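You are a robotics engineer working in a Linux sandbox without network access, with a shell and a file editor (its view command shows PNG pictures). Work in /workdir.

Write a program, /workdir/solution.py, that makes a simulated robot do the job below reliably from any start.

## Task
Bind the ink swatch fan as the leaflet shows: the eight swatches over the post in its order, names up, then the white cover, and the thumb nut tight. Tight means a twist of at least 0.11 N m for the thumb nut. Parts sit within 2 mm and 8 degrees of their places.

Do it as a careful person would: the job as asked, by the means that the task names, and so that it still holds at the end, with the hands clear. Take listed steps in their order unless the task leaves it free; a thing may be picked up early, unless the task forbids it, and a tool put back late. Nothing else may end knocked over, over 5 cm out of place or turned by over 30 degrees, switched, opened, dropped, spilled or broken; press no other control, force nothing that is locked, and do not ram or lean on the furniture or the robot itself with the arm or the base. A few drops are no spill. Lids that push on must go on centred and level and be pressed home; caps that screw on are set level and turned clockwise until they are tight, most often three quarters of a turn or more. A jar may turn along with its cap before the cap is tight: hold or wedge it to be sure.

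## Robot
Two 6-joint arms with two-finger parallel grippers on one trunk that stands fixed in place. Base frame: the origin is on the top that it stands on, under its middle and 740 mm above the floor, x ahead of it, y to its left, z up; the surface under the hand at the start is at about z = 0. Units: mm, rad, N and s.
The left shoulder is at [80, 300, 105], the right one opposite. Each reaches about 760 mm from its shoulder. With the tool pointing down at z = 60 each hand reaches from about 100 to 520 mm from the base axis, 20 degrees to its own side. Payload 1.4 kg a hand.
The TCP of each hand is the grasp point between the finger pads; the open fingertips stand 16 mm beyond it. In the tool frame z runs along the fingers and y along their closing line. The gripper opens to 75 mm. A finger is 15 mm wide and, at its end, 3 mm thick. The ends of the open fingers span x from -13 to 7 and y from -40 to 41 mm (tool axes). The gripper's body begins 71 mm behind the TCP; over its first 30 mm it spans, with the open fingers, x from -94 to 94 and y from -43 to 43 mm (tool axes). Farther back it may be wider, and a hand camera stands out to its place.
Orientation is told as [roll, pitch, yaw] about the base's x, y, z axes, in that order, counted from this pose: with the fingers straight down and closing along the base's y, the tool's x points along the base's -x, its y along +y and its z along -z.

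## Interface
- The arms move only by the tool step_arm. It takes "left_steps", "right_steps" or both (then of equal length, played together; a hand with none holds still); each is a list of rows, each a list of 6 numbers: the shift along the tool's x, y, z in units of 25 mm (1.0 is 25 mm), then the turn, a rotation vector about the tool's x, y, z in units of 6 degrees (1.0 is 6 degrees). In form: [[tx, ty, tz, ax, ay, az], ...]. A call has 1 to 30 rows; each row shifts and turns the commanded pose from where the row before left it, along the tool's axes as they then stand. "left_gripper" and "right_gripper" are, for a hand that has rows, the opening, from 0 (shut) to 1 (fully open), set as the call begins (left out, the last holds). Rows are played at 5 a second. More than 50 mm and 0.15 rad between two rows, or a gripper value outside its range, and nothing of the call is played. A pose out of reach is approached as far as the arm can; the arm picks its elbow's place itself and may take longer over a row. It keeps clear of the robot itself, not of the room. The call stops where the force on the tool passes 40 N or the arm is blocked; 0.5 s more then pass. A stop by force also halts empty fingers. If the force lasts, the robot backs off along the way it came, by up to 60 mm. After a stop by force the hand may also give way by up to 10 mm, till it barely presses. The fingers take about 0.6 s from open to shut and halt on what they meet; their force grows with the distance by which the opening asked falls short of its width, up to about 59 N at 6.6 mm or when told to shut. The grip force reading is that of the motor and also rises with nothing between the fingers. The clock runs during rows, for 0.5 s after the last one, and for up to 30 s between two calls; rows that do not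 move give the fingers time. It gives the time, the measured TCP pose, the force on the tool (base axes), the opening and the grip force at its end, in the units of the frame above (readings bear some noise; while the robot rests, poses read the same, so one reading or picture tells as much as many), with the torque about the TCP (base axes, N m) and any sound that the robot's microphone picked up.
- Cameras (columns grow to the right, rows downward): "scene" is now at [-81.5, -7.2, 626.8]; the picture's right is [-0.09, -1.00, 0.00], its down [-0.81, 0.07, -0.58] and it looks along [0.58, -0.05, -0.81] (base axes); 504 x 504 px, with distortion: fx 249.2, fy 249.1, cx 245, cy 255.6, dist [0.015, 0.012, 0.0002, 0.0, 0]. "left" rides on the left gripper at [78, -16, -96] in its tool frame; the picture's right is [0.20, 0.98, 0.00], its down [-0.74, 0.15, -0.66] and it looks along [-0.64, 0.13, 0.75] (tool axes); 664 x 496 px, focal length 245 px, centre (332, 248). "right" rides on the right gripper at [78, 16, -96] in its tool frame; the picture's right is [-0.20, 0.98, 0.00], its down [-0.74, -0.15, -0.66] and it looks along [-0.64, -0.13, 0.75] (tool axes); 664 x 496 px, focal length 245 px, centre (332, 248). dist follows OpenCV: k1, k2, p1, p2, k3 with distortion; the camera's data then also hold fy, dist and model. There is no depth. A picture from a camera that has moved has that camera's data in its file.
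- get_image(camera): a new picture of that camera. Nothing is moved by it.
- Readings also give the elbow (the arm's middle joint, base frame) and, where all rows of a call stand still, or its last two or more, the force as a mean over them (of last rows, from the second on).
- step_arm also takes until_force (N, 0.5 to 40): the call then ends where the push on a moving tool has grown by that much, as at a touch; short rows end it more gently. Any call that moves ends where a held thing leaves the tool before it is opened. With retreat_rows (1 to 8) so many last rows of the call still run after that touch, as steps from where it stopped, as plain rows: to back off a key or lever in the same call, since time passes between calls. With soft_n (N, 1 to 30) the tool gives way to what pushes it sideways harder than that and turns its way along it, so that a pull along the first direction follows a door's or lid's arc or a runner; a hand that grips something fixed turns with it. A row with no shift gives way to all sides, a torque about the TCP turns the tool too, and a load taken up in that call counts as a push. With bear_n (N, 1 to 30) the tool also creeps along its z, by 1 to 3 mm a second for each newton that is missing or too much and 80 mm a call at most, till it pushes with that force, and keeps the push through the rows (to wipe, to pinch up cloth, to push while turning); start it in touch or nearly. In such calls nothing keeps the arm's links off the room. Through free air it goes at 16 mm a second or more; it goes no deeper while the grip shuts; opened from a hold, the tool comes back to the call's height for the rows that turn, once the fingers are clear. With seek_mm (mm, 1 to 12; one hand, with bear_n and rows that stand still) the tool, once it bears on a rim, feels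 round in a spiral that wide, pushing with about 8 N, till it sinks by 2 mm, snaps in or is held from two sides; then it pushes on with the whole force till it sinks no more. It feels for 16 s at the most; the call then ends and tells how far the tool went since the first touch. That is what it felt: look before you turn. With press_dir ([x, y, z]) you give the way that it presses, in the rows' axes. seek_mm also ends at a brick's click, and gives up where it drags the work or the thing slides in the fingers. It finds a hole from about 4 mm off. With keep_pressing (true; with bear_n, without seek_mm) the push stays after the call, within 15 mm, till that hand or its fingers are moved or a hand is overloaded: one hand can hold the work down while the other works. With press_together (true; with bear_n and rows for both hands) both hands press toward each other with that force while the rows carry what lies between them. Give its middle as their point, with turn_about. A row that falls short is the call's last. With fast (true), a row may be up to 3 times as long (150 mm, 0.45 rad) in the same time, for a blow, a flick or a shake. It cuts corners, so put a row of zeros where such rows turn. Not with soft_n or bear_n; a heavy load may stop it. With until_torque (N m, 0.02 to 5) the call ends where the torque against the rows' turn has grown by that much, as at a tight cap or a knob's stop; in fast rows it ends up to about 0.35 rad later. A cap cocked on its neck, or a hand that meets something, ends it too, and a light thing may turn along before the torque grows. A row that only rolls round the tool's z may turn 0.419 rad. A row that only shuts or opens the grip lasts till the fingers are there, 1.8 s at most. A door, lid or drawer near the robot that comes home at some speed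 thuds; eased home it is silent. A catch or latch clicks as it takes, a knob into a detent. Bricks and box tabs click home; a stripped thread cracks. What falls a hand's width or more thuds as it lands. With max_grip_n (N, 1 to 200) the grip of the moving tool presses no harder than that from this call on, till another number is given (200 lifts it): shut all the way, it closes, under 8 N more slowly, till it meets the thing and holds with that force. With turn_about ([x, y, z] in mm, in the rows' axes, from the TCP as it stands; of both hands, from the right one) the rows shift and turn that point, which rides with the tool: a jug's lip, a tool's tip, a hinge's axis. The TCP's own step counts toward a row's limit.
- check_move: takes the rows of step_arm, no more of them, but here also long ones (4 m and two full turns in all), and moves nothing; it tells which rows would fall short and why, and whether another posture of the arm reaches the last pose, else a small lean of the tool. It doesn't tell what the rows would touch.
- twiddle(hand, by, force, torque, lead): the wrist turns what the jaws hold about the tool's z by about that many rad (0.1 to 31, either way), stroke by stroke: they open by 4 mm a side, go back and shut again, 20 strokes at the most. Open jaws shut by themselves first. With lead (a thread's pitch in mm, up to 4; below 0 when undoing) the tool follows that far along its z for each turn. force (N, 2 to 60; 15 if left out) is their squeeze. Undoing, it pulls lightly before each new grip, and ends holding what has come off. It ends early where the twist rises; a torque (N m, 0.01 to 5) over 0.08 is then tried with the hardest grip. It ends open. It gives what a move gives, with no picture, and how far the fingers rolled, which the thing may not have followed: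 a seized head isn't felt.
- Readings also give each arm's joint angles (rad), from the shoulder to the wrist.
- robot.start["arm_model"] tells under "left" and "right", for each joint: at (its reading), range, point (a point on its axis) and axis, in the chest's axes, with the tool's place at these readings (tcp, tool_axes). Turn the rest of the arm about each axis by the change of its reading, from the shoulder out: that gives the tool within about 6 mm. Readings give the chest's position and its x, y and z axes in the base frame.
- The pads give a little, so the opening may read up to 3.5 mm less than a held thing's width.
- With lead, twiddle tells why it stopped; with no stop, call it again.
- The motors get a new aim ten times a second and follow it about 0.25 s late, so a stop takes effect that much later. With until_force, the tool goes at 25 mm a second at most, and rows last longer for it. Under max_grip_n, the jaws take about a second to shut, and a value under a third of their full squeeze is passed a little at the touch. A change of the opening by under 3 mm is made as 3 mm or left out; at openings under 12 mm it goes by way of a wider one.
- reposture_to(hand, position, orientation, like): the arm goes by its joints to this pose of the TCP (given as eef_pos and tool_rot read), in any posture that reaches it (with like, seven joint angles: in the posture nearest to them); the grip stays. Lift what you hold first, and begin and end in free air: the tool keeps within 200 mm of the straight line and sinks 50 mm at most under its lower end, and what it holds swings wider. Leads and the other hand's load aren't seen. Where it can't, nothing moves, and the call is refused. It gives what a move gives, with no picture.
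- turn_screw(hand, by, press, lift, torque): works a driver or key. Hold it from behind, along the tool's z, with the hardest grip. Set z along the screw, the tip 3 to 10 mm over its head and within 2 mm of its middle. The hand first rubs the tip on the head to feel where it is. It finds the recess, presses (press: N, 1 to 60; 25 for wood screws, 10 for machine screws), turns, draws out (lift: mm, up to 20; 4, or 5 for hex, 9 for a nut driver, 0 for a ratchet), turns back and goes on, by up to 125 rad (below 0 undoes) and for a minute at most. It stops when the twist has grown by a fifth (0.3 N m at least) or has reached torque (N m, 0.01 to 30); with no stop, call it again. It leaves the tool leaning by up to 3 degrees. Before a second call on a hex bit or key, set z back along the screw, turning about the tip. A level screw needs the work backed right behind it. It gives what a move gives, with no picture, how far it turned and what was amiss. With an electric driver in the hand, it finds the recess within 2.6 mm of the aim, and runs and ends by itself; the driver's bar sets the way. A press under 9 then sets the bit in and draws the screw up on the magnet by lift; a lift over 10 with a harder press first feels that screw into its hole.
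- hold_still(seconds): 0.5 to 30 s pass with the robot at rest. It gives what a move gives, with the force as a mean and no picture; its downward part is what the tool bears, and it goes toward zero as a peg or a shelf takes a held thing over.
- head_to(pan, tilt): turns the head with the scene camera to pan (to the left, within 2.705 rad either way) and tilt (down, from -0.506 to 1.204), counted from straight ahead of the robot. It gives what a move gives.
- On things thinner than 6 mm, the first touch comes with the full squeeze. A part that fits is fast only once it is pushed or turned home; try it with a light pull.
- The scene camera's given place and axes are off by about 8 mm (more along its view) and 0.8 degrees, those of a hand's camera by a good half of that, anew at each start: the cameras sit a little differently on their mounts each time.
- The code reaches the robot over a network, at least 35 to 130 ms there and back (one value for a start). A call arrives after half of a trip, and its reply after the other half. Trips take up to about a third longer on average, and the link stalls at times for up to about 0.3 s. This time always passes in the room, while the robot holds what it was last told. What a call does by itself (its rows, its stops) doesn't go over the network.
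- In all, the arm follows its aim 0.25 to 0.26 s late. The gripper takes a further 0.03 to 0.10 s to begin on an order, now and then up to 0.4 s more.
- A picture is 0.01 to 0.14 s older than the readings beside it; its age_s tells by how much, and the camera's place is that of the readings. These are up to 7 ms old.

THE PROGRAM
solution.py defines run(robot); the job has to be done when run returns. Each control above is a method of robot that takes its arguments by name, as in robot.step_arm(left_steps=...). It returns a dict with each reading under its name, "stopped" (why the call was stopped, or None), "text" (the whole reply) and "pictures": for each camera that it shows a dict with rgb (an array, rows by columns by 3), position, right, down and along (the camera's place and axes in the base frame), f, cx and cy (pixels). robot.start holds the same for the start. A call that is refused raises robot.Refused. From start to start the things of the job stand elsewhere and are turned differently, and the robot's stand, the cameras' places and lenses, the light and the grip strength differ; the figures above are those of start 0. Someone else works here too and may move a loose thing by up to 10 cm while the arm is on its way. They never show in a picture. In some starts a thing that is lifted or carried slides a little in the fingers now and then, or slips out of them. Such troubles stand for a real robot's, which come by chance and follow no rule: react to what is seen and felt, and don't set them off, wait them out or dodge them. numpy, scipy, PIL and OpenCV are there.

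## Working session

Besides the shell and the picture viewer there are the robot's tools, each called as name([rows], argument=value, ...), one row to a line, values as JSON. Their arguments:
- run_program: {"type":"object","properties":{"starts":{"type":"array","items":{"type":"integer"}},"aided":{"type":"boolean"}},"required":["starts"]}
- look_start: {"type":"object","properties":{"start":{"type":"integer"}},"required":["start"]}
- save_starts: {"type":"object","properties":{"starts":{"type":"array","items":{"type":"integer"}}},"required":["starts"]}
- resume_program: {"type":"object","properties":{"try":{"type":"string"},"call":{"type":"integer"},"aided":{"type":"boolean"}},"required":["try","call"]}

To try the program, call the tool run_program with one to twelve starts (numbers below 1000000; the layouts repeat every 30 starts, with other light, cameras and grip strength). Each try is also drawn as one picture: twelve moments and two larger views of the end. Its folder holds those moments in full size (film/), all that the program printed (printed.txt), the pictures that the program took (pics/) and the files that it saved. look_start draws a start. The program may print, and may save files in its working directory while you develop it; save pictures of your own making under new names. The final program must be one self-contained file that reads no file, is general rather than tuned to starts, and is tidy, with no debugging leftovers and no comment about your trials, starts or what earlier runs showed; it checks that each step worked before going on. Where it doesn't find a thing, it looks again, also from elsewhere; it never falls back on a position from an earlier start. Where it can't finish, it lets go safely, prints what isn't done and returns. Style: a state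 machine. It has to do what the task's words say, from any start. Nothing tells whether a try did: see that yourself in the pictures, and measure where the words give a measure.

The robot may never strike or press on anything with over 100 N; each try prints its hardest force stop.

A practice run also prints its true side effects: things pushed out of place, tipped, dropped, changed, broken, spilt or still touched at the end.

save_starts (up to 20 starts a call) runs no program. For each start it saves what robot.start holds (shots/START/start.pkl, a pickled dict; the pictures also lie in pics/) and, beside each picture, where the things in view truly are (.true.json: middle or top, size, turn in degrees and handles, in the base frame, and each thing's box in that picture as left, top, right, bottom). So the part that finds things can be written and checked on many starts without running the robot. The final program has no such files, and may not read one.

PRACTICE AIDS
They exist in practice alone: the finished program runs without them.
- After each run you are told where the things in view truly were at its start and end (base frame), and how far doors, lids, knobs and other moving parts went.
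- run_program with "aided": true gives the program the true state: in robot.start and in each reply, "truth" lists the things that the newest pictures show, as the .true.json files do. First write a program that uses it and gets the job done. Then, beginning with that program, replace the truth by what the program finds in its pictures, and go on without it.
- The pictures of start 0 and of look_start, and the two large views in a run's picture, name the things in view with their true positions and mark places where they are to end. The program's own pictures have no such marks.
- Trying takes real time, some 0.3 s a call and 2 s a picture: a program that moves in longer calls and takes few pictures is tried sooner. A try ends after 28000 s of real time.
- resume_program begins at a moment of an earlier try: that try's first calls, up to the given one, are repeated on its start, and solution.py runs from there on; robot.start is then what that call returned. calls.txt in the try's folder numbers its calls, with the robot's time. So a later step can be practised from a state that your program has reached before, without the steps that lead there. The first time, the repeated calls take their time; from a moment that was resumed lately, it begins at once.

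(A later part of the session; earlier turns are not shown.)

```bash
cd /workdir; cat src/f_job.py
```

```text
# ---------------------------------------------------------------- the job

GRIP_FORCE = 25.0
PIVOTING_FORCE = 10.0   # lets a plate turn between the pads
TURNING_FORCE = 35.0    # the pads slip on the nut at well over the twist asked for
SNUG, TIGHT = 0.09, 0.16    # N m beyond the wrist's friction; the task asks for 0.11
THREAD_PITCH = 1.0
MAX_ATTEMPTS, MAX_TOUCHES, MAX_STROKES = 20, 14, 30
HEAD_POSES = ((0.0, 0.95), (0.45, 0.95), (-0.45, 0.95), (0.0, 0.7))
LOOKOUTS = ((-30, -190), (40, -150), (30, 220), (-40, 160))     # from the jig
FAR_LOOKOUTS = ((-110, 0), (40, 0), (-90, -300), (70, -300), (70, 320), (-90, 320))


class Job:
    """A state machine: each state is a method that returns the next one, or None at the end."""

    def __init__(self, robot):
        self.robot = robot
        self.arms = [Arm(robot, "left"), Arm(robot, "right")]
        self.arm = self.arms[0]     # the one at work
        self.table = self.planner = self.grasp = self.place = None
        self.in_the_way = None      # a part that is being moved to make room for the next one
        self.attempts = dict.fromkeys(PARTS, 0)
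        self.interruptions = 0
        self.strokes = []           # the wrist's twist as read along each stroke on the nut
        self.tight = False

    @property
    def name(self):
        """The part at hand."""
        return self.in_the_way or PARTS[len(self.table.bound)]

    @property
    def part(self):
        return self.table.loose.get(self.name)

    def attempt(self):
        """Count another attempt at the part at hand; False when there have been too many."""
        self.attempts[self.name] += 1
        return self.attempts[self.name] <= MAX_ATTEMPTS

    def step(self, state):
        try:
            return state()
        except (Interrupted, self.robot.Refused) as reason:
            print(f"{state.__name__}: {reason}")
            self.interruptions += 1
            if state == self.give_up:
                return self.report
            return self.recover if self.table and self.attempt() else self.give_up

    # ------------------------------------------------------------ moves and looks

    def travel(self, arm, tool, via=(), **options):
        """Go up, across and down to a pose, with the other arm out of the way."""
        for other in self.arms:
            if other is not arm and np.linalg.norm(other.tool[:2, 3] - tool[:2, 3]) < 330:
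                self.park(other)
        self.arm = arm
        arm.arrive(*[raised(point, arm.held) for point in (arm.tool, *via, tool)], tool, **options)

    def park(self, arm):
        """Raise a hand and draw it back, at most a little beyond its end of the board."""
        beyond = self.table.jig[1, 3] * arm.outside + BOARD_LENGTH / 2 + 130 if self.table else 0
        home = arm.pointing(np.array([280, np.clip(beyond, 330, 440) * arm.outside, 200]), PITCHES[2])
        if np.linalg.norm(arm.tool[:3, 3] - home[:3, 3]) > 30:
            arm.move(shifted(raised(arm.tool), 15 * UP), home, step=35)

    def look_at(self, point, variant=0):
        """Look at a point on the table with a hand camera; other variants look from elsewhere."""
        arm, tool = self.planner.lookout(point, variant)
        self.travel(arm, tool, opening=FULL_OPENING)
        return self.table.observe(arm)

    def look_from_above(self):
        for arm in self.arms:
            self.park(arm)
        return self.robot.get_image(camera="scene")["pictures"]["scene"]

    def check_load(self):
        """Look at the held part; interrupts the state if it is gone or can't be made out."""
        if not (self.arm.holds() and any("load" in self.table.observe(self.arm).seen for _ in range(2))):
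            raise Interrupted(f"the {self.name} part isn't as it was in the fingers")

    def release(self):
        self.arm.grip(clear_opening(self.name))
        self.arm.held = None
        self.arm.move(raised(self.arm.tool))

    def on_post(self, bottom, aim=(0, 0, 0)):
        """The tool's pose that holds the load level around the post, its underside at a height."""
        held, seat = self.arm.held, self.planner.seat(self.name).frame
        seat = shifted(seat, aim + (bottom + held.shape.size[2] - seat[2, 3]) * UP)
        if self.name == "nut":
            seat = flat_pose(*seat[:3, 3], yaw_of(self.arm.pointing(seat[:3, 3]) @ held.frame))
        return seat @ inverse(held.frame)

    def miss(self):
        """Where the load's hole opens, counted from the top of the post."""
        load = self.arm.loads[0]
        mouth = carry(load.frame, (HOLE_AT * (load.name != "nut"), 0, -load.shape.size[2]))
        return mouth - self.table.post

    # ------------------------------------------------------------ finding things

    def survey(self):
        """Map the table with the scene camera."""
        for pan, tilt in HEAD_POSES:
            self.robot.head_to(pan=pan, tilt=tilt)
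            self.table = survey(self.look_from_above())
            if self.table:
                self.planner = Planner(self.table, self.arms)
                return self.calibrate
        return self.give_up

    def calibrate(self):
        """Look over the board with both hands, which shows how far their readings are off."""
        for offset in LOOKOUTS:
            self.table.find_missing(self.look_at(self.table.jig[:3, 3] + (*offset, 0)))
        return self.locate

    def locate(self):
        """Make sure that a hand camera has seen the next part and which end has the hole."""
        for variant in range(3):
            if self.part is None or self.part.known:
                break
            self.look_at(self.part.position, (variant + self.interruptions) % 3)
        if self.part and self.part.known:
            return self.plan
        self.table.reject(self.name)
        return self.search

    def search(self):
        """Look for a part that isn't where it was: from above, then with the hands."""
        if not self.attempt():
            return self.give_up
        self.table.find_missing(self.table.scene_view(self.look_from_above()))
        for offset in LOOKOUTS + FAR_LOOKOUTS:
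            if self.part:
                return self.locate
            self.table.find_missing(self.look_at(self.table.jig[:3, 3] + (*offset, 0)))
        self.table.rejected.clear()
        self.table.last_places.pop(self.name, None)
        return self.locate

    # ------------------------------------------------------------ carrying

    def plan(self):
        """Choose a grasp, and a place to lay the part out if it can't go straight to the post."""
        if self.in_the_way:
            self.in_the_way = None
            return self.locate
        if not self.attempt():
            return self.give_up
        if np.abs(self.part.corners() - self.planner.seat(self.name).corners()).max() < 3 and not self.part.face_down:
            return self.confirm
        plan = self.planner.plan(self.part)
        if plan is None:
            self.in_the_way, plan = self.planner.make_room(self.part) or (None, None)
        if plan is None:
            return self.drag
        self.grasp, self.place = plan
        log("plan", self.name, self.grasp.arm.side, round(np.degrees(self.grasp.pitch)), self.grasp.along, self.grasp.play, self.grasp.level, None if self.place is None else (self.place[:3, 3], round(np.degrees(yaw_of(self.place)))))
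        return self.pick

    def pick(self):
        """Bring the fingers beside the part, shut them and lift it."""
        arm, planned = self.grasp.arm, self.part
        normal = planned.frame[:3, 2]
        self.planner.setbacks[self.name, self.grasp.key] += 1
        self.travel(arm, shifted(self.planner.reach_down(self.grasp, planned)[0], 22 * normal),
                    opening=clear_opening(self.name, self.grasp.play))
        for approach in range(5):
            seen = self.name in self.table.observe(arm).seen
            if not seen:
                self.table.doubt(self.name)
            if not (seen and self.part.resembles(planned)):
                arm.move(raised(arm.tool))
                return self.locate
            tool, room = self.planner.reach_down(self.grasp, self.part)
            miss = twist_between(arm.tool, shifted(tool, 5 * normal))
            if np.linalg.norm(miss[:3]) < 2.2 and np.linalg.norm(miss[3:]) < 0.015:
                break
            arm.arrive(shifted(tool, 5 * normal))
        else:
            raise Interrupted(f"the hand doesn't get to the {self.name} part")
        arm.sink(shifted(tool, -PRESS_DEPTH * (room < 0.5) * UP))
        arm.grip(0, rows=5, max_grip_n=GRIP_FORCE)
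        log("grip", approach, arm.opening, arm.reading("grasp_force"), tw(twist_between(tool, arm.tool)))
        if self.name != "nut" and abs(arm.opening - thickness(self.name)) < 1.2:
            return self.topple
        part = self.table.loose.pop(self.name)
        arm.held = part.at(inverse(arm.tool) @ part.frame)
        if arm.holds():
            arm.move(shifted(arm.tool, 25 * UP), step=10)
        self.check_load()
        self.planner.setbacks[self.name, self.grasp.key] -= 1
        log("in hand", arm.held.frame[:3, 3])
        return self.deliver

    def deliver(self):
        """Choose what becomes of the load."""
        if self.place is not None:
            return self.lay_out
        return self.turn_over if self.arm.held.face_down else self.thread

    def set_aside(self):
        """Find a place for a load that has to be taken anew."""
        self.place = self.planner.place_for(self.arm)
        return self.give_up if self.place is None else self.lay_out

    def drag(self):
        """Drag a part that can't be taken where it lies towards the open board, with a light push on its top."""
        way = self.planner.drag(self.part)
        log("drag", way and (way[0].side, way[1][:3, 3], way[2][:3, 3]))
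        if way:
            arm, start, end = way
            self.travel(arm, shifted(start, 20 * UP), opening=DRAGGING_OPENING)
            if self.name in self.table.observe(arm).seen:
                arm.arrive(shifted(start, 8 * UP))
                arm.sink(shifted(start, -2 * PRESS_DEPTH * UP))
                arm.move(shifted(end, -2 * PRESS_DEPTH * UP), step=3)
                log("dragged", arm.tool[:3, 3] - end[:3, 3], arm.reading("ft_force"))
                self.part.frame = shifted(self.part.frame, (arm.tool - start)[:3, 3] * (1, 1, 0))
            arm.move(raised(arm.tool))
        self.table.doubt(self.name)
        return self.locate

    def lay_out(self):
        """Lay the part down on the board, to take it again by a better hold."""
        arm = self.arm
        self.travel(arm, shifted(setting_down(arm.held, self.place), 12 * UP))
        self.table.observe(arm)
        if not arm.holds():
            raise Interrupted(f"the {self.name} part is no longer in the fingers")
        arm.sink(setting_down(arm.held, self.place))
        self.table.let_go(arm.held.at(self.place))
        self.release()
        self.table.observe(arm)
        log("laid", self.part and self.part.known, self.part and tw(twist_between(self.place, self.part.frame)))
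        return self.locate

    def topple(self):
        """A plate that lay aslant has come upright between the pads: stand it on the board and tip it on its back."""
        arm, part = self.arm, self.table.loose.pop(self.name)
        back = np.sign(arm.tool[:3, 1] @ part.frame[:3, 2]) * (1 if part.face_down else -1)
        arm.held = part.at(inverse(arm.tool) @ self.grasp.seen_as(part))
        place = self.planner.place_for(arm)
        if place is None:
            raise Interrupted(f"there is no room to lay the {self.name} part down")
        standing = setting_down(arm.held, place) @ pose((0, -back * PLATE_WIDTH / 2, 0))
        self.travel(arm, shifted(standing, 12 * UP))
        self.table.let_go(Thing(self.name, place, ROUGHLY, part.hole_clue))
        arm.held = None
        self.table.observe(arm)
        arm.sink(standing)
        arm.grip(DRAGGING_OPENING)
        arm.move(shifted(standing, 22 * UP), shifted(standing @ pose((0, 25 * back, 0)), 45 * UP), step=5)
        log("toppled", place[:3, 3], back)
        return self.locate

    def turn_over(self):
        """Stand a part that lies face down on its end or rim, and lay it over on its back."""
        arm = self.arm
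        place = self.planner.turning_place(arm, arm.held)
        if place is None:
            return self.set_aside
        standing = shifted(turning_over(arm.held, place)[0], 18 * UP)
        self.travel(arm, standing, via=arm.path(arm.joints, arm.solve(standing)[0], 90, 0.3))
        self.check_load()
        tools = turning_over(arm.held, place)
        arm.sink(tools[0], max_grip_n=PIVOTING_FORCE)
        log("standing", place[:3, 3], round(np.degrees(yaw_of(place))), tw(twist_between(tools[0], arm.tool)), arm.reading("ft_force"), arm.reading("grasp_force"), arm.joints)
        self.table.let_go(Thing(self.name, place, ROUGHLY, arm.held.hole_clue))
        arm.held = None
        if self.name == "nut":
            # It waits between the opened fingers while they swing back to take it for the rest of the turn.
            arm.grip(clear_opening("nut", TIGHT_PLAY))
            arm.follow([shifted(tool, -2 * UP) for tool in tools])
            arm.grip(0, rows=7)
            log("second hold", arm.opening, tw(twist_between(tools[-1], arm.tool)))
            tools.reverse()
        arm.follow(tools)
        log("laid over", tw(twist_between(tools[-1], arm.tool)), arm.reading("ft_force"), arm.opening)
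        self.release()
        self.table.observe(arm)
        log("turned", self.part and (self.part.known, self.part.face_down), self.part and tw(twist_between(place, self.part.frame)))
        return self.locate

    def recover(self):
        """After a stop or a slip: go on with what the hand still holds, or else look for it."""
        arm = self.arm
        if self.table.nut:
            arm.grip(clear_opening("nut"))
            arm.held = None
            arm.move(raised(arm.tool))
            return self.regrip
        if arm.held:
            arm.grip(0, rows=4)
        if arm.holds():
            seen = "load" in self.table.observe(arm).seen
            miss = self.miss()
            if miss[2] > -2 or np.linalg.norm(miss[:2]) > 3 or arm.held.face_down:
                arm.move(raised(arm.tool, arm.held), step=10)
                return self.deliver if seen and self.place is None else self.set_aside
            # What is already around the post stays there, as lifting it would take the stack along.
            if self.name == "nut":
                return self.start_nut
        near_post = arm.held and not self.in_the_way and np.linalg.norm(self.miss()[:2]) < 15
        if arm.held and not near_post:
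            self.table.let_go(arm.loads[0])
        self.table.doubt(self.name)
        self.release()
        return self.confirm if near_post else self.locate

    # ------------------------------------------------------------ binding

    def thread(self):
        """Let the hole down on the post in light touches till it slips over."""
        arm, is_nut = self.arm, self.name == "nut"
        self.travel(arm, self.on_post(POST_TOP + 9))
        self.check_load()
        bias = np.zeros(3)
        for touch in range(MAX_TOUCHES):
            sweep = 0.25 * np.sqrt(max(touch - 3, 0)) * np.array([np.cos(2.4 * touch), np.sin(2.4 * touch), 0])
            aim = bias + sweep
            if arm.solve(self.on_post(POST_TOP))[1] < 0:
                break
            for _ in range(3):
                arm.arrive(self.on_post(POST_TOP + 4, aim))
                if np.linalg.norm((self.miss() - aim)[:2]) < 1.0:
                    break
            arm.sink(self.on_post(POST_TOP - 7, aim), step=1)
            if -4 < self.miss()[2] < -1.5 and not is_nut:
                arm.sink(self.on_post(POST_TOP - 10, aim), step=1)
            self.check_load()
            miss, lean = self.miss(), tilt_of(arm.loads[0].frame)
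            log("touch", miss, "aim", aim, round(np.degrees(lean), 1), arm.reading("ft_force"), arm.held.frame[:3, 3])
            if miss[2] < (-2 if is_nut else -3.5):
                if np.linalg.norm(miss[:2]) < 3 and (is_nut or lean < np.radians(3)):
                    return self.start_nut if is_nut else self.lower
            elif abs(miss[2]) < 2:
                # The part rests on the post, so its seen height tells how deep the camera misjudges it.
                ray = self.table.post - arm.camera[:3, 3]
                bias += 0.6 * (np.clip(ray * miss[2] / ray[2], -2, 2) - bias)
        return self.set_aside

    def lower(self):
        """Guide the plate down between the pins and let it go just over the stack."""
        arm, stack = self.arm, self.table.top.position[2]
        low = self.on_post(stack)
        arm.sink(shifted(low, (stack + 1 - carry(low, FINGER_ENDS)[:, 2].min()) * UP), step=3)
        self.check_load()
        log("lowered", self.miss()[:2], tw(twist_between(self.planner.seat(self.name).frame, arm.loads[0].frame)), arm.reading("ft_force"))
        if tilt_of(arm.loads[0].frame) > np.radians(5):
            raise Interrupted(f"the {self.name} part is caught on a pin")
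        self.release()
        return self.confirm

    def confirm(self):
        """See that the part lies at its place on the post."""
        seat = self.planner.seat(self.name)
        for variant in range(3):
            view = self.look_at(seat.position, variant) if variant else self.table.observe(self.arm)
            if self.table.accept(view, seat):
                log("bound", tw(twist_between(self.table.jig, seat.frame)))
                return self.regrip if self.table.nut else self.locate
        self.table.let_go(seat)
        return self.locate

    def start_nut(self):
        """The nut has caught on the thread; from here on it is turned and never lifted."""
        nut = self.arm.loads[0]
        self.table.nut = nut.at(flat_pose(*self.table.post[:2], nut.position[2], 0), ON_POST)
        self.arm.held = None
        self.arm.grip(0, rows=1, max_grip_n=TURNING_FORCE)
        return self.turn_nut

    def turn_nut(self):
        """One clockwise stroke under a light push, cut short when the twist shows the nut tight.

        It also ends when the pads begin to roll off a nut that has stopped turning.
        """
        arm, post = self.arm, self.table.post
        start = arm.tool
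        room = wrap(yaw_of(start) - yaw_of(arm.pointing(post))) - self.planner.roll_range(self.grasp)[0]
        angles = np.linspace(0, room, 2 + int(room / 0.125))
        idle = np.median(sum(self.strokes[:4], []) or [0.1])
        self.strokes.append([])
        for section in np.array_split(angles, 1 + len(angles) // 7):
            arm.follow([pose(post - (PRESS_DEPTH + THREAD_PITCH * angle / (2 * np.pi)) * UP,
                             turn(-angle * UP)) @ shifted(start, -post) for angle in section])
            self.strokes[-1].append(arm.reading("torque")[2])
            twists = np.array(sum(self.strokes[-3:], [])) - idle
            self.tight = (twists > TIGHT).sum() >= 2
            if self.tight or twists.max() > SNUG and np.linalg.norm((arm.tool - start)[:2, 3]) > 2:
                break
        log("stroke", round(room, 2), self.strokes[-1], arm.opening, arm.tool[:3, 3] - post, "idle", round(idle, 3))
        self.table.nut.frame = shifted(self.table.nut.frame, -THREAD_PITCH * section[-1] / (2 * np.pi) * UP)
        arm.grip(clear_opening("nut") + 8, rows=2)
        return self.regrip

    def regrip(self):
        """Turn the open hand back and look at the nut: it is done, or is taken for another stroke."""
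        arm, nut = self.arm, self.table.nut
        last_roll = self.planner.roll_range(self.grasp)[1]

        def around(roll, lift=0.0):
            return self.planner.around_post(arm, self.grasp.pitch, roll, nut.position[2] - 6 + lift)

        if np.linalg.norm(arm.tool[:3, 3] - around(0)[:3, 3]) > 12:
            self.travel(arm, around(0, 20), opening=clear_opening("nut") + 8)
        roll = wrap(yaw_of(arm.tool) - yaw_of(around(0)))
        arm.follow([around(r, 3) for r in np.linspace(roll, last_roll, 3 + int((last_roll - roll) / 0.13))])
        arm.arrive(around(last_roll))
        seen = "nut" in self.table.observe(arm).seen
        gap = nut.position[2] - NUT_HEIGHT - self.table.top.position[2]
        log("nut", seen, round(gap, 1), arm.tool[:3, 3] - around(last_roll)[:3, 3])
        if seen and self.tight and gap < 2:
            return self.finish
        self.tight = False
        if len(self.strokes) >= MAX_STROKES:
            return self.give_up
        arm.grip(0, rows=4, max_grip_n=TURNING_FORCE)
        if abs(arm.opening - grip_width("nut")) > 3:
            raise Interrupted("the nut isn't between the fingers")
        return self.turn_nut

    # ------------------------------------------------------------ ending

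    def finish(self):
        for arm in self.arms:
            self.park(arm)
        return self.report

    def give_up(self):
        """Set down what is held, on the board or else on what lies under it, and take the hands away."""
        arm = self.arm
        if arm.holds():
            self.place = self.planner.place_for(arm)
            if self.place is None:
                corners = arm.loads[0].corners()
                drop = (corners[:, 2] - self.table.heights(corners)).min()
                arm.move(shifted(arm.tool, (3 - drop) * UP), step=5)
            else:
                self.travel(arm, setting_down(arm.held, self.place))
        arm.grip(FULL_OPENING)
        arm.held = None
        return self.finish

    def report(self):
        left = PARTS[len(self.table.bound):] if self.table else PARTS
        if self.tight:
            print("The fan is bound and its nut is tight.")
        elif self.table and self.table.nut:
            print("Not done: the nut is on the post, but not known to be tight.")
        else:
            print("Not done: these parts are not on the post:", ", ".join(left))


def run(robot):
    job = Job(robot)
    state = job.survey
    while state:
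        state = job.step(state)
```

```bash
cd /workdir; grep -n "stroke\|nut True\|nut False\|PRINT\|plan nut" runs/038_start126/log.txt | head -60; echo; for r in 122 123 124 127 130 133 138 140 144 145 149; do echo $r; grep "stroke" runs/038_start$r/log.txt | tail -4; done
```

```text
348:[279 518s] STATE plan nut
349:[279 518s] plan nut left 0 0 14.0 False None
364:[296 548s] stroke 1.8 [0.09, 0.04, 0.07] 22.6 [ 1.32  2.23 15.43] idle 0.1
367:[300 558s] nut True 6.1 [ 1.72 -1.39  3.42]
369:[306 569s] stroke 3.6 [0.06, 0.03, 0.05, 0.1, 0.09] 22.6 [ 1.24  2.06 19.99] idle 0.07
372:[310 580s] nut True 5.7 [0.22 0.24 0.02]
374:[316 591s] stroke 3.6 [0.1, 0.08, 0.01, 0.0, 0.07] 22.9 [ 0.85  1.35 18.11] idle 0.065
377:[320 601s] nut True 5.1 [-0.1   0.76  0.12]
379:[326 612s] stroke 3.6 [0.06, 0.07, 0.07, 0.07, 0.08] 22.9 [ 0.5   0.46 16.79] idle 0.07
382:[330 622s] nut True 4.5 [-0.68  0.9  -1.26]
384:[336 634s] stroke 3.6 [0.08, 0.05, 0.08, 0.05, 0.08] 22.9 [ 0.51  0.43 15.26] idle 0.07
387:[340 644s] nut True 3.8 [0.08 0.75 1.26]
389:[346 655s] stroke 3.6 [0.07, 0.02, 0.08, 0.03, 0.11] 22.6 [ 0.61  0.34 15.16] idle 0.07
392:[350 665s] nut True 3.1 [ 0.7  -0.38  1.98]
394:[356 676s] stroke 3.6 [0.12, 0.1, 0.03, 0.1, 0.12] 22.4 [ 0.99  1.4  17.22] idle 0.07
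397:[360 686s] nut True 2.5 [1.98 0.24 0.91]
399:[366 698s] stroke 3.6 [0.06, 0.09, 0.04, 0.06, 0.1] 22.4 [-0.61  0.38 14.69] idle 0.07
402:[370 708s] nut True 2.2 [-0.22  0.48 -0.47]
404:[376 719s] stroke 3.6 [0.1, 0.07, 0.08, 0.06, 0.06] 22.6 [ 0.14  0.1  13.85] idle 0.07
407:[380 729s] nut True 1.6 [ 0.33 -0.69  1.97]
409:[386 741s] stroke 3.6 [0.06, 0.09, 0.12, 0.06, 0.04] 22.9 [ 1.33  1.56 15.49] idle 0.07
412:[390 750s] nut True 1.0 [ 0.67 -0.21  1.04]
414:[396 762s] stroke 3.6 [0.07, 0.06, 0.06, 0.1, 0.14] 22.9 [ 0.85  1.15 12.62] idle 0.07
417:[400 773s] nut True 0.3 [-0.48  1.06  0.01]
419:[403 779s] stroke 3.6 [0.21, 0.18] 22.4 [ 5.65 -1.78 13.01] idle 0.07
422:[407 785s] nut True 0.2 [ 0.49 -0.04  0.86]
424:[409 789s] stroke 3.6 [0.15] 22.4 [ 4.09  1.6  12.39] idle 0.07
427:[413 795s] nut True -0.1 [ 0.21 -0.04  2.24]
429:[415 799s] stroke 3.6 [0.24] 22.4 [ 5.08  2.23 13.57] idle 0.07
432:[419 804s] nut True -0.3 [-0.07 -0.08  0.93]
434:[421 809s] stroke 3.6 [0.18] 22.4 [ 4.84  2.37 13.31] idle 0.07
437:[425 814s] nut True -0.4 [ 0.14 -0.41  0.27]
439:[427 818s] stroke 3.6 [0.19] 22.4 [ 4.71  2.22 13.1 ] idle 0.07
442:[431 824s] nut True -0.5 [-0.51  0.44  0.64]
444:[433 828s] stroke 3.6 [0.18] 22.4 [ 4.37  2.62 10.36] idle 0.07
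447:[437 834s] nut True -0.5 [0.02 0.01 0.52]
449:[439 839s] stroke 3.6 [0.2] 22.4 [ 4.9   1.87 11.58] idle 0.07
452:[443 844s] nut True -0.5 [-0.26  0.05 -0.59]
454:[445 848s] stroke 3.6 [0.18] 22.4 [ 4.95  2.41 11.53] idle 0.07
457:[449 854s] nut True -0.5 [-0.53 -0.4  -1.29]
459:[451 858s] stroke 3.6 [0.18] 22.4 [ 4.6   2.54 11.52] idle 0.07
462:[455 864s] nut True -0.5 [0.08 0.2  1.44]
464:[457 868s] stroke 3.6 [0.17] 22.4 [ 4.73  2.04 13.12] idle 0.07
467:[461 874s] nut True -0.5 [-0.28  0.46  0.26]
469:[463 878s] stroke 3.6 [0.17] 22.4 [4.39 1.96 9.9 ] idle 0.07
472:[467 884s] nut True -0.4 [-1.02 -0.46 -0.6 ]
474:[469 888s] stroke 3.6 [0.16] 22.4 [ 4.07  2.07 11.8 ] idle 0.07
477:[473 894s] nut True -0.5 [-0.   -0.24 -1.19]
479:[475 898s] stroke 3.6 [0.21] 22.4 [ 4.53  1.89 10.84] idle 0.07
482:[479 904s] nut True -0.6 [-0.8  -0.18  0.36]
484:[481 909s] stroke 3.6 [0.24] 22.4 [ 4.45  2.1  10.61] idle 0.07
487:[485 914s] nut True -0.5 [-0.59  0.11  0.36]
489:[487 918s] stroke 3.6 [0.16] 22.4 [ 4.33  2.26 10.88] idle 0.07
492:[491 924s] nut True -0.6 [-0.81  0.74 -2.08]
494:[493 928s] stroke 3.61 [0.14] 22.4 [ 4.03  1.93 10.91] idle 0.07
497:[497 933s] nut True -0.6 [0.45 0.18 0.51]
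500:[500 940s] PRINT turn_nut: stopped in row 6 (left hand): the held thing left the tool; the commanded pose is now the measured one
504:[506 951s] nut True -0.3 [-0.15 -0.14  0.22]
506:[508 956s] stroke 3.6 [0.18] 22.4 [ 4.4   2.12 12.26] idle 0.07
509:[512 961s] nut True -0.2 [-0.36  0.09 -0.56]

122
[400 772s] stroke 3.6 [0.09, 0.06, 0.07, 0.1, 0.06] 22.9 [ 0.41  0.15 14.11] idle 0.065
[410 794s] stroke 3.6 [0.08, 0.11, 0.07, 0.03, 0.15] 22.9 [ 0.27 -0.06 13.11] idle 0.065
[417 810s] stroke 3.6 [0.2, 0.29] 22.9 [ 2.32 -0.88 14.11] idle 0.065
[423 821s] stroke 3.61 [0.3] 22.3 [ 3.21  1.12 12.05] idle 0.065
123
[385 721s] stroke 3.6 [0.07, 0.07, 0.04, 0.03, 0.05] 22.6 [ 1.62  1.11 11.36] idle 0.05
[395 742s] stroke 3.6 [0.06, 0.02, 0.05, 0.1, 0.11] 22.6 [ 1.46  1.23 10.22] idle 0.05
[405 764s] stroke 3.6 [0.06, 0.08, 0.11, 0.08, 0.11] 22.6 [ 0.7   1.15 11.32] idle 0.05
[412 780s] stroke 3.6 [0.32, 0.27] 22.9 [ 4.1  -1.13 11.41] idle 0.05
124
[439 832s] stroke 3.6 [0.07, 0.06, 0.06, 0.05, 0.06] 22.6 [ 0.84  0.59 12.94] idle 0.06
[449 852s] stroke 3.6 [0.03, 0.05, 0.04, 0.04, 0.01] 22.8 [ 0.68  0.32 10.44] idle 0.06
[457 870s] stroke 3.6 [0.05, 0.08, 0.2] 22.9 [-0.57  1.54 12.38] idle 0.06
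[465 886s] stroke 3.6 [0.19, 0.25, 0.23] 22.3 [ 2.89 -4.02 13.49] idle 0.06
127
[389 775s] stroke 3.6 [0.07, 0.08, 0.09, 0.09, 0.06] 22.4 [ 1.38  1.11 15.14] idle 0.085
[399 797s] stroke 3.6 [0.05, 0.08, 0.08, 0.1, 0.07] 22.8 [ 1.06  0.62 12.56] idle 0.085
[409 819s] stroke 3.6 [0.08, 0.07, 0.09, 0.07, 0.13] 22.8 [ 0.43 -0.24 12.49] idle 0.085
[416 835s] stroke 3.61 [0.33, 0.39] 22.8 [ 3.04 -0.26 10.49] idle 0.085
130
[384 719s] stroke 3.6 [0.1, 0.05, 0.06, 0.05, 0.07] 22.6 [ 0.17  0.94 14.88] idle 0.07
[394 741s] stroke 3.6 [0.04, 0.04, 0.05, 0.08, 0.03] 22.3 [ 1.53  0.22 12.65] idle 0.07
[404 762s] stroke 3.6 [0.08, 0.11, 0.09, 0.08, 0.07] 22.6 [ 0.77  0.8  13.45] idle 0.07
[411 778s] stroke 3.6 [0.24, 0.34] 22.6 [ 1.49  3.84 13.9 ] idle 0.07
133
[421 795s] stroke 3.6 [0.06, 0.07, 0.05, 0.05, 0.07] 22.6 [ 1.    1.27 13.91] idle 0.05
[431 816s] stroke 3.6 [0.04, 0.02, 0.06, 0.06, 0.11] 22.6 [ 2.23  1.59 13.35] idle 0.05
[438 832s] stroke 3.6 [0.33, 0.16] 22.4 [ 2.78 -0.88 12.81] idle 0.05
[444 843s] stroke 3.6 [0.36] 22.8 [ 2.96  0.63 12.75] idle 0.05
138
[425 859s] stroke 3.6 [0.09, 0.04, 0.03, 0.11, 0.06] 22.4 [ 1.15  1.42 12.64] idle 0.07
[435 881s] stroke 3.6 [0.05, 0.04, 0.06, 0.08, 0.06] 22.4 [ 1.97  2.66 10.03] idle 0.07
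[445 903s] stroke 3.6 [0.11, 0.05, 0.07, 0.06, 0.11] 22.8 [ 0.39  0.96 13.78] idle 0.07
[452 920s] stroke 3.6 [0.26, 0.35] 22.8 [-0.1   0.21 13.  ] idle 0.07
140
[383 737s] stroke 3.61 [0.07, 0.05, 0.06, 0.06, 0.07] 23.0 [ 0.14  0.56 14.25] idle 0.055
[393 759s] stroke 3.6 [0.08, 0.07, 0.04, 0.09, 0.13] 22.6 [ 0.52  1.11 11.2 ] idle 0.055
[399 773s] stroke 3.6 [0.27] 22.2 [ 2.46  1.75 13.93] idle 0.055
[405 782s] stroke 3.6 [0.43] 22.6 [ 2.61  0.76 12.3 ] idle 0.055
144
[386 704s] stroke 3.6 [0.06, 0.08, 0.08, 0.08, 0.04] 22.4 [ 0.74  0.21 12.66] idle 0.06
[396 726s] stroke 3.61 [0.09, 0.07, 0.06, 0.08, 0.05] 22.6 [-0.43 -0.44 13.9 ] idle 0.06
[406 747s] stroke 3.61 [0.05, 0.04, 0.06, 0.09, 0.12] 22.8 [-0.45  0.02 11.95] idle 0.06
[413 764s] stroke 3.6 [0.29, 0.34] 22.4 [ 1.76 -0.3  11.87] idle 0.06
145
[382 723s] stroke 3.6 [0.05, 0.06, 0.09, 0.1, -0.02] 22.8 [ 1.88  1.17 11.88] idle 0.07
[392 745s] stroke 3.6 [0.02, 0.05, 0.06, 0.08, 0.06] 22.8 [ 1.   -0.01 11.75] idle 0.07
[402 766s] stroke 3.6 [0.07, 0.05, 0.09, 0.07, 0.13] 22.8 [ 1.11  0.36 10.38] idle 0.07
[409 782s] stroke 3.6 [0.25, 0.44] 22.4 [ 2.14 -0.72 11.46] idle 0.07
149
[379 715s] stroke 3.6 [0.05, 0.07, 0.04, 0.04, 0.09] 22.9 [-0.35 -0.41 11.3 ] idle 0.075
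[385 729s] stroke 3.6 [0.22] 22.4 [ 1.58  0.22 11.15] idle 0.075
[391 738s] stroke 3.6 [0.35] 22.6 [ 1.83 -0.1  11.97] idle 0.075
[397 748s] stroke 3.6 [0.3] 22.6 [ 1.6   0.28 10.68] idle 0.075
```

```bash
cd /workdir; cat dev/x22.py; ls runs/038_start126 | head -20; python3 dev/x22.py 038_start126 394 422 | cut -c1-260
```

```text
exec(open('dev/load.py').read())
r,a,b=sys.argv[1],int(sys.argv[2]),int(sys.argv[3])
calls,_=run_pictures(r)
for n in range(a,b+1):
    name,kw,rep=calls[n-1]
    if name=='step_arm':
        s='left' if 'left_steps' in kw else 'right'
        print(n,s,len(kw[s+'_steps']),rep[s+'_eef_pos'],rep[s+'_tool_rot'],rep[s+'_ft_force'],rep[s+'_elbow'],[l[:150] for l in rep['text'].split('\n') if not l.startswith(('left_','right_','chest','head','time'))])
calls.txt
film
film.png
log.pkl
log.txt
o
pics
printed.txt
s
solution.py
394 left 6 [368.2, 52.2, 60.1] [0.03, -0.019, -0.916] [1.8, -1.0, 1.0] [197.1, 181.9, 315.0] ["left joints allow a turn about the tool's z of: [1.92, -2.269]"]
395 left 6 [369.1, 54.1, 61.1] [0.035, -0.003, -1.66] [5.0, -5.8, 2.1] [177.0, 186.9, 327.0] ["left joints allow a turn about the tool's z of: [1.047, -3.142]"]
396 left 6 [370.5, 55.3, 61.2] [0.028, 0.013, -2.395] [2.2, -3.8, 1.1] [156.1, 203.9, 342.0] ["left joints allow a turn about the tool's z of: [0.349, -3.84]"]
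397 left 2 [370.1, 55.2, 61.0] [0.026, 0.012, -2.393] [0.2, 0.4, -0.3] [156.1, 203.9, 342.0] ["left joints allow a turn about the tool's z of: [0.349, -3.84]"]
398 left 30 [370.9, 51.9, 64.3] [-0.009, -0.019, 1.192] [4.1, -2.7, 0.0] [175.0, 226.1, 342.2] ["left joints allow a turn about the tool's z of: [4.014, -0.175]"]
399 left 7 [370.7, 53.3, 59.6] [-0.01, -0.021, 1.197] [0.4, 0.1, 0.0] [173.8, 227.0, 341.9] ["left joints allow a turn about the tool's z of: [4.014, -0.175]"]
401 left 4 [371.0, 53.0, 58.5] [-0.011, -0.023, 1.197] [1.3, 0.6, 1.2] [175.0, 226.0, 342.0] ["left joints allow a turn about the tool's z of: [4.014, -0.175]"]
402 left 6 [371.5, 52.5, 58.6] [-0.001, -0.03, 0.588] [-6.3, 3.9, -3.3] [194.2, 211.9, 329.0] ["left joints allow a turn about the tool's z of: [3.316, -0.873]"]
403 left 6 [374.1, 50.1, 59.4] [0.012, -0.047, -0.159] [-1.2, 1.0, -0.6] [204.9, 194.0, 315.1] ["left joints allow a turn about the tool's z of: [2.618, -1.571]"]
404 left 2 [372.2, 51.8, 59.5] [0.016, -0.038, -0.167] [-1.0, 1.3, -0.4] [203.8, 193.9, 314.9] ["left joints allow a turn about the tool's z of: [2.618, -1.571]"]
405 left 13 [371.8, 50.6, 64.1] [-0.011, -0.018, 1.192] [5.5, -3.1, 0.6] [175.0, 225.1, 341.0] ["left joints allow a turn about the tool's z of: [4.014, -0.175]"]
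406 left 7 [371.3, 52.2, 60.4] [-0.015, -0.014, 1.195] [-1.1, 1.8, 0.5] [174.1, 226.9, 342.1] ["left joints allow a turn about the tool's z of: [4.014, -0.175]"]
408 left 4 [371.2, 51.8, 57.8] [-0.012, -0.023, 1.199] [1.2, 1.3, 0.4] [175.1, 226.2, 342.1] ["left joints allow a turn about the tool's z of: [4.014, -0.175]"]
409 left 6 [373.8, 53.3, 58.4] [-0.002, -0.038, 0.595] [-3.0, 1.5, -1.1] [194.0, 212.0, 329.0] ["left joints allow a turn about the tool's z of: [3.316, -0.873]"]
410 left 2 [374.5, 53.9, 58.2] [-0.003, -0.04, 0.599] [0.8, -0.5, 1.4] [193.8, 212.9, 329.1] ["left joints allow a turn about the tool's z of: [3.316, -0.873]"]
411 left 7 [370.7, 51.9, 63.2] [-0.011, -0.023, 1.192] [4.2, -2.5, 0.0] [173.9, 225.9, 342.1] ["left joints allow a turn about the tool's z of: [4.014, -0.175]"]
412 left 7 [371.0, 52.0, 61.2] [-0.017, -0.017, 1.192] [-1.9, 2.7, 0.9] [173.2, 226.9, 342.9] ["left joints allow a turn about the tool's z of: [4.014, -0.175]"]
414 left 4 [370.9, 52.0, 58.9] [-0.012, -0.023, 1.197] [-2.2, 2.1, -0.2] [174.0, 226.0, 341.9] ["left joints allow a turn about the tool's z of: [4.014, -0.175]"]
415 left 6 [374.8, 53.8, 59.4] [0.0, -0.045, 0.599] [0.0, 2.5, -1.0] [194.0, 211.9, 328.9] ["left joints allow a turn about the tool's z of: [3.316, -0.873]"]
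416 left 2 [371.6, 52.1, 59.8] [0.001, -0.037, 0.574] [-3.4, 1.7, -0.3] [193.9, 211.0, 329.1] ["left joints allow a turn about the tool's z of: [3.316, -0.873]"]
417 left 7 [370.7, 51.9, 62.5] [-0.009, -0.021, 1.194] [3.8, -2.2, 0.9] [174.0, 226.1, 341.9] ["left joints allow a turn about the tool's z of: [4.014, -0.175]"]
418 left 7 [370.8, 51.9, 59.9] [-0.017, -0.023, 1.201] [-0.6, 1.4, 0.6] [173.0, 226.0, 343.0] ["left joints allow a turn about the tool's z of: [4.014, -0.175]"]
420 left 4 [371.3, 51.8, 59.0] [-0.019, -0.021, 1.201] [-0.4, 0.5, 1.6] [173.0, 226.9, 343.0] ["left joints allow a turn about the tool's z of: [4.014, -0.175]"]
421 left 6 [374.6, 53.9, 59.3] [-0.009, -0.039, 0.593] [-5.0, 4.5, -2.1] [193.0, 213.1, 330.1] ["left joints allow a turn about the tool's z of: [3.316, -0.873]"]
422 left 2 [375.3, 54.1, 59.3] [-0.011, -0.042, 0.599] [0.2, 0.5, 1.0] [193.1, 214.1, 330.1] ["left joints allow a turn about the tool's z of: [3.316, -0.873]"]
```

```bash
cd /workdir; cat src/c_arm.py
```

```text
# ---------------------------------------------------------------- the arms

JOINTS = [0, 1, 3, 4, 5, 6]     # the places of the six real joints in the robot's lists
JOINT_FRICTION = np.array([6, 12, 12, 9, 7, 10]) * 1e-3   # how far a joint trails its command
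MAX_LAG = 0.025                                           # how far it sags besides
HAND_POINTS = np.array([(0, 0, 0), (78, 0, -96), (-78, 0, -96)])    # the TCP, the camera, the gripper's back
FOOT_ROOM = np.array([145, 88])     # how far the first two keep from the arms' feet
RISKY = 0.04    # what counts as the margin of a pose that the robot may refuse for being close to itself


class Interrupted(Exception):
    """A step didn't go as meant."""


class Kinematics:
    """One arm's joint geometry, as the motors read it."""

    def __init__(self, model, chest):
        self.rest = np.array(model["at"])[JOINTS]
        self.limits = np.array(model["range"])[JOINTS]
        self.points = np.array(model["point"])[JOINTS] + chest
        self.axes = np.array(model["axis"])[JOINTS]
        self.axes /= np.linalg.norm(self.axes, axis=1, keepdims=True)
        self.tool = pose(np.array(model["tcp"]) + chest, square_up(np.array(model["tool_axes"]).T))
        roll_point, roll_axis = self.points[5], self.axes[5]
        wrist = roll_point + roll_axis * ((self.points[4] - roll_point) @ roll_axis)
        self.wrist = carry(inverse(self.tool), wrist)
        outward = np.cross(self.axes[1], UP)
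        plane = [(p - self.points[0]) @ outward + 1j * p[2] for p in (*self.points[1:4], wrist)]
        self.shoulder, self.links = plane[0], np.diff(plane)
        tool_z = self.tool[:3, 2]
        self.signs = np.sign([self.axes[0] @ UP, -1, -1, -1,
                              np.cross(self.axes[4], tool_z) @ self.axes[1], roll_axis @ tool_z])
        self.rest_angles = self.angles(self.tool)[0]

    def forward(self, joints):
        """The tool's pose, and each joint's axis and a point on it."""
        frame, points, axes = np.eye(4), [], []
        for point, axis, angle in zip(self.points, self.axes, joints - self.rest):
            points.append(carry(frame, point))
            axes.append(frame[:3, :3] @ axis)
            spin = turn(axis * angle)
            frame = frame @ pose(point - spin @ point, spin)
        return frame @ self.tool, np.array(points), np.array(axes)

    def angles(self, tool):
        """Geometric angles of the six joints for a pose, and the elbow's bend."""
        wrist = carry(tool, self.wrist)
        radial = wrist[:2] - self.points[0, :2]
        heading = np.arctan2(radial[1], radial[0])
        x_axis, _, z_axis = tool[:3, :3].T @ turn(heading * UP)
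        hand = np.angle(z_axis[0] + 1j * z_axis[2])
        upper, fore, last = np.abs(self.links)
        span = np.hypot(*radial) + 1j * wrist[2] - last * np.exp(1j * hand) - self.shoulder
        bend = np.arccos(np.clip((abs(span) ** 2 - upper ** 2 - fore ** 2) / (2 * upper * fore), -1, 1))
        lift = np.angle(span) + np.arctan2(fore * np.sin(bend), upper + fore * np.cos(bend))
        swing_axis = np.array([np.sin(hand), 0, -np.cos(hand)])
        roll = np.arctan2(np.cross(swing_axis, x_axis) @ z_axis, swing_axis @ x_axis)
        return np.array([heading, lift, -bend, hand - lift + bend, np.arcsin(z_axis[1]), roll]), bend

    def solve(self, tool):
        """Joint angles for a pose, and their margin to a limit, the stretched arm, the feet or the trunk."""
        angles, bend = self.angles(tool)
        joints = self.rest + self.signs * wrap(angles - self.rest_angles)
        x, y, _ = carry(tool, HAND_POINTS).T
        ahead, beside = x - self.points[0, 0], np.abs(y) - abs(self.points[0, 1])
        margins = np.r_[joints - self.limits[:, 0], self.limits[:, 1] - joints, (bend - 0.3) / 2,
                        (np.hypot(ahead, beside)[:2] - FOOT_ROOM) / 150, ahead[0] / 150,
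                        RISKY + np.maximum(ahead + 10, 0) / 150]
        return joints, margins.min()

    def within_limits(self, tool):
        """The pose, turned about the TCP as far as it takes to keep every joint in its range."""
        for _ in range(30):
            joints = self.solve(tool)[0]
            excess = joints - np.clip(joints, *(self.limits + (0.01, -0.01)).T)
            if not excess.any():
                break
            tool = pose(tool[:3, 3], self.forward(joints - 0.01 * np.sign(excess))[0][:3, :3])
        return tool


class ReadingError:
    """Kalman filter for the twist from the tool's read pose to its true pose.

    The twist is a sum of effects that follow the posture, plus a rest that fades as the arm
    moves on, plus the joints' play.
    """

    REST = spread(2.5, 2.5, 2.0, 0.5, 0.5, 0.5)
    PLAY = spread(0.7, 0.7, 0.4, 0.08, 0.08, 0.12)

    def __init__(self, kinematics, joints):
        self.kinematics, self.joints = kinematics, joints
        count = self.effects(joints).shape[1]
        self.state = np.zeros(count)
        self.covariance = np.eye(count)
        self.covariance[-6:, -6:] = self.REST

    def effects(self, joints):
        tool, points, axes = self.kinematics.forward(joints)
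        tcp, outward = tool[:3, 3], np.cross(axes[1], UP)
        stretch = ((tcp - points[0]) @ outward - 330) / 120
        usual = np.array([-44 * outward - 239 * UP, -44 * outward - 199 * UP, -44 * outward])
        arms = np.array([*(tcp - points[3:] - usual), *np.zeros((8, 3)), *(tcp - points)])
        turns = np.radians([3.5 * axes[3], 2 * axes[4], 2.5 * axes[5], axes[1], axes[4], UP,
                            0.7 * outward, 0.7 * stretch * axes[1], *(0.5 * tool[:3, :3].T),
                            *(0.8 * axes)])
        shifts = np.array([*(7 * np.eye(3)), *(2 * tool[:3, :3].T), 4 * outward, 4 * axes[1],
                           3 * stretch * outward, 2 * stretch * UP])
        return np.block([[np.cross(turns, arms), turns], [shifts, 0 * shifts], [np.eye(6)]]).T

    def memory(self, joints):
        fade = np.ones(len(self.state))
        fade[-6:] = np.exp(-np.linalg.norm((joints - self.joints) * [2, 1, 1, 1, 1, 0.6]) / 1.2)
        return fade

    def twist(self, joints):
        return self.effects(joints) @ (self.state * self.memory(joints))

    def advance(self, joints):
        """Go on to a new posture; gives the doubt about the twist there."""
        fade = self.memory(joints)
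        self.joints, self.state = joints, self.state * fade
        self.covariance *= np.outer(fade, fade)
        self.covariance[-6:, -6:] += (1 - fade[-1] ** 2) * self.REST + 0.5 * self.PLAY
        effects = self.effects(joints)
        return effects @ self.covariance @ effects.T + 0.2 * self.PLAY

    def learn(self, twist, doubt, surprise, remaining):
        """Take in a measured twist; an unforeseen part of it goes to the rest that fades."""
        self.covariance[-6:, -6:] += surprise
        gain = self.covariance @ self.effects(self.joints).T @ np.linalg.inv(doubt + surprise)
        self.state += gain @ (twist - self.twist(self.joints))
        self.covariance -= gain @ (doubt + surprise - remaining) @ gain.T


class Arm:
    """One arm with its camera. Poses given to it and by it are true poses of the tool."""

    def __init__(self, robot, side):
        self.robot, self.side = robot, side
        self.take(robot.start)
        self.kinematics = Kinematics(robot.start["arm_model"][side],
                                     np.array(robot.start["chest position"]))
        self.command = self.read_pose
        self.lag = np.zeros(6)      # of the joints behind their command, friction aside
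        self.error = ReadingError(self.kinematics, self.joints)
        self.outside = 1 if side == "left" else -1
        mirror = np.array([1, self.outside, 1])
        self.nominal_mount = pose(LEFT_CAMERA_AT * mirror, square_up(
            LEFT_CAMERA_AXES * mirror[:, None] * (self.outside, 1, 1)))
        self.mount_twists = [measure_mount(robot.start["pictures"][side], self.nominal_mount)]
        self.held = None            # a Thing in the tool frame
        self.shortfalls = []        # postures that the arm didn't get to
        self.adrift = False         # whether the last of them has left the commanded pose in doubt

    def reading(self, name):
        return self.reply[f"{self.side}_{name}"]

    def take(self, reply):
        self.reply = reply
        spin = Rotation.from_euler("xyz", self.reading("tool_rot")).as_matrix()
        self.read_pose = pose(self.reading("eef_pos"), spin @ TOOL_DOWN)

    @property
    def joints(self):
        return self.kinematics.solve(self.read_pose)[0]

    @property
    def tool(self):
        return nudge(self.read_pose, self.error.twist(self.joints))

    @property
    def opening(self):
        return self.reading("width")

    @property
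    def loads(self):
        """What the hand holds, in the base frame: one thing or none."""
        return [self.held.at(self.tool @ self.held.frame)] if self.held else []

    @property
    def mount(self):
        return nudge(pose(TIP), np.median(self.mount_twists, 0)) @ pose(-TIP) @ self.nominal_mount

    @property
    def camera(self):
        return self.tool @ self.mount

    def holds(self):
        """Whether the fingers press on something as wide as the part that they have taken, even if aslant."""
        return (self.held is not None and -7 < self.opening - grip_width(self.held.name) < 3
                and self.reading("grasp_force") > 5)

    def solve(self, tool):
        """Joint angles that bring the tool to a pose, and their margin."""
        joints, margin = self.kinematics.solve(tool)
        for _ in range(2):
            joints, margin = self.kinematics.solve(nudge(tool, -self.error.twist(joints)))
        return joints, min([margin] + [RISKY + np.linalg.norm(joints - other) / 2 for other in self.shortfalls])

    def pointing(self, position, pitch=0.0, roll=0.0):
        """The tool's pose at a position, pointing down and outwards from this arm's base."""
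        heading = np.arctan2(*(position[:2] - self.kinematics.points[0, :2])[::-1])
        return pose(position, turn(heading * UP) @ turn((0, pitch, 0)) @ turn(roll * UP) @ TOOL_DOWN)

    def posture(self, joints):
        return self.kinematics.forward(joints)[0]

    def play(self, frames, opening=None, **options):
        """Command the read poses, each in a row of its own or, if it is too far for one, in several."""
        stops, rows = [self.command], []
        for frame in frames:
            twist = twist_between(stops[-1], frame)
            count = 1 + int(max(np.linalg.norm(twist[:3]) / 48, np.linalg.norm(twist[3:]) / 0.145))
            for _ in range(count):
                shift, spin = twist.reshape(2, 3) @ stops[-1][:3, :3] / count
                rows.append(np.r_[shift / 25, np.degrees(spin) / 6].tolist())
                stops.append(nudge(stops[-1], twist / count))
        if opening is not None:
            options[f"{self.side}_gripper"] = opening / FULL_OPENING
        for first in range(0, len(rows), 30):
            self.take(self.robot.step_arm(**{f"{self.side}_steps": rows[first:first + 30]}, **options))
            self.command = stops[min(first + 30, len(rows))]
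            if self.reply["stopped"]:
                self.command = self.read_pose
                raise Interrupted(self.reply["stopped"])
            if "out of reach" in self.reply["text"] or np.linalg.norm((self.command - self.read_pose)[:3, 3]) > 35:
                self.shortfalls.append(self.kinematics.solve(frames[-1])[0])
                self.command, self.adrift = self.posture(self.joints + self.lag), True
                raise Interrupted(f"the {self.side} hand fell short of its pose")

    def path(self, start, end, step, spin):
        """Poses on the straight line between two postures, turned as the joints would turn them."""
        first, last = self.posture(start), self.posture(end)
        count = 1 + int(max(np.linalg.norm(last[:3, 3] - first[:3, 3]) / step,
                            np.linalg.norm((end - start)[[0, 4, 5]]) / spin,
                            np.linalg.norm(twist_between(first, last)[3:]) / spin))
        return [self.kinematics.within_limits(pose(first[:3, 3] + share * (last[:3, 3] - first[:3, 3]),
                                                   self.posture(start + share * (end - start))[:3, :3]))
                for share in np.arange(1, count + 1) / count]

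    def friction(self, tool):
        """How far the joints trail their command while the tool sinks."""
        low, high = (self.kinematics.solve(shifted(tool, dz * UP))[0] for dz in (-5, 5))
        return JOINT_FRICTION * np.r_[1, np.sign(low - high)[1:4], 1, 1]

    def route(self, targets, step, spin=0.1):
        joints, frames = self.kinematics.solve(self.command)[0], []
        for target in targets:
            frames += self.path(joints, target, step, spin)
            joints = target
        return frames

    def move(self, *tools, step=25.0, **options):
        """Go through the poses in straight lines."""
        self.play(self.route([self.solve(tool)[0] + self.lag for tool in tools], step), **options)
        if self.adrift:
            self.command, self.adrift = self.posture(self.joints + self.lag), False

    def arrive(self, *tools, step=25.0, **options):
        """Go through the poses, and reach the last with every joint coming from the same side.

        So the joints' friction and play are the same each time, and their lag can be learned.
        """
        friction = self.friction(tools[-1])
        targets = [self.solve(tool)[0] + self.lag for tool in tools]
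        last_rows = [self.posture(targets[-1] + share * friction) for share in (-2.5, -0.5, 0.4, 0.8, 1, 1)]
        targets[-1] = targets[-1] - 2.5 * friction
        self.play(self.route(targets, step) + last_rows, **options)
        commanded = self.kinematics.solve(self.command)[0]
        change = np.clip(commanded - self.joints - friction - self.lag, -MAX_LAG, MAX_LAG)
        lag = self.lag + change * (0.9 if len(tools) > 1 else 0.45)
        self.lag = np.clip(lag, -MAX_LAG, MAX_LAG)
        # What the joints can't account for is a drift of the commanded pose as it is counted here.
        self.command = nudge(self.command, twist_between(self.posture(commanded),
                                                         self.posture(commanded + self.lag - lag)))

    def sink(self, tool, step=4.0, **options):
        """Go on downwards to a pose after arriving over it."""
        frames = self.route([self.solve(tool)[0] + self.lag + self.friction(tool)], step)
        self.play(frames + frames[-1:], **options)

    def follow(self, tools, **options):
        """Go along closely spaced poses, leading each joint by its friction."""
        targets = np.array([self.solve(tool)[0] for tool in tools])
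        lead = 0.7 * JOINT_FRICTION * np.tanh(np.gradient(targets, axis=0) / 0.002)
        self.play(self.route(targets + self.lag + lead, 25.0, 0.14), **options)

    def grip(self, opening, rows=3, **options):
        self.play([self.command] * rows, opening, **options)

    def view(self):
        """A new picture, from where the camera is thought to be."""
        picture = self.robot.get_image(camera=self.side)["pictures"][self.side]
        if len(self.mount_twists) < 3 and self.opening > FULL_OPENING - 0.5:
            self.mount_twists.append(measure_mount(picture, self.nominal_mount))
        view = View(picture, self.tool, self.mount)
        view.mask_gripper(self.opening)
        return view
```

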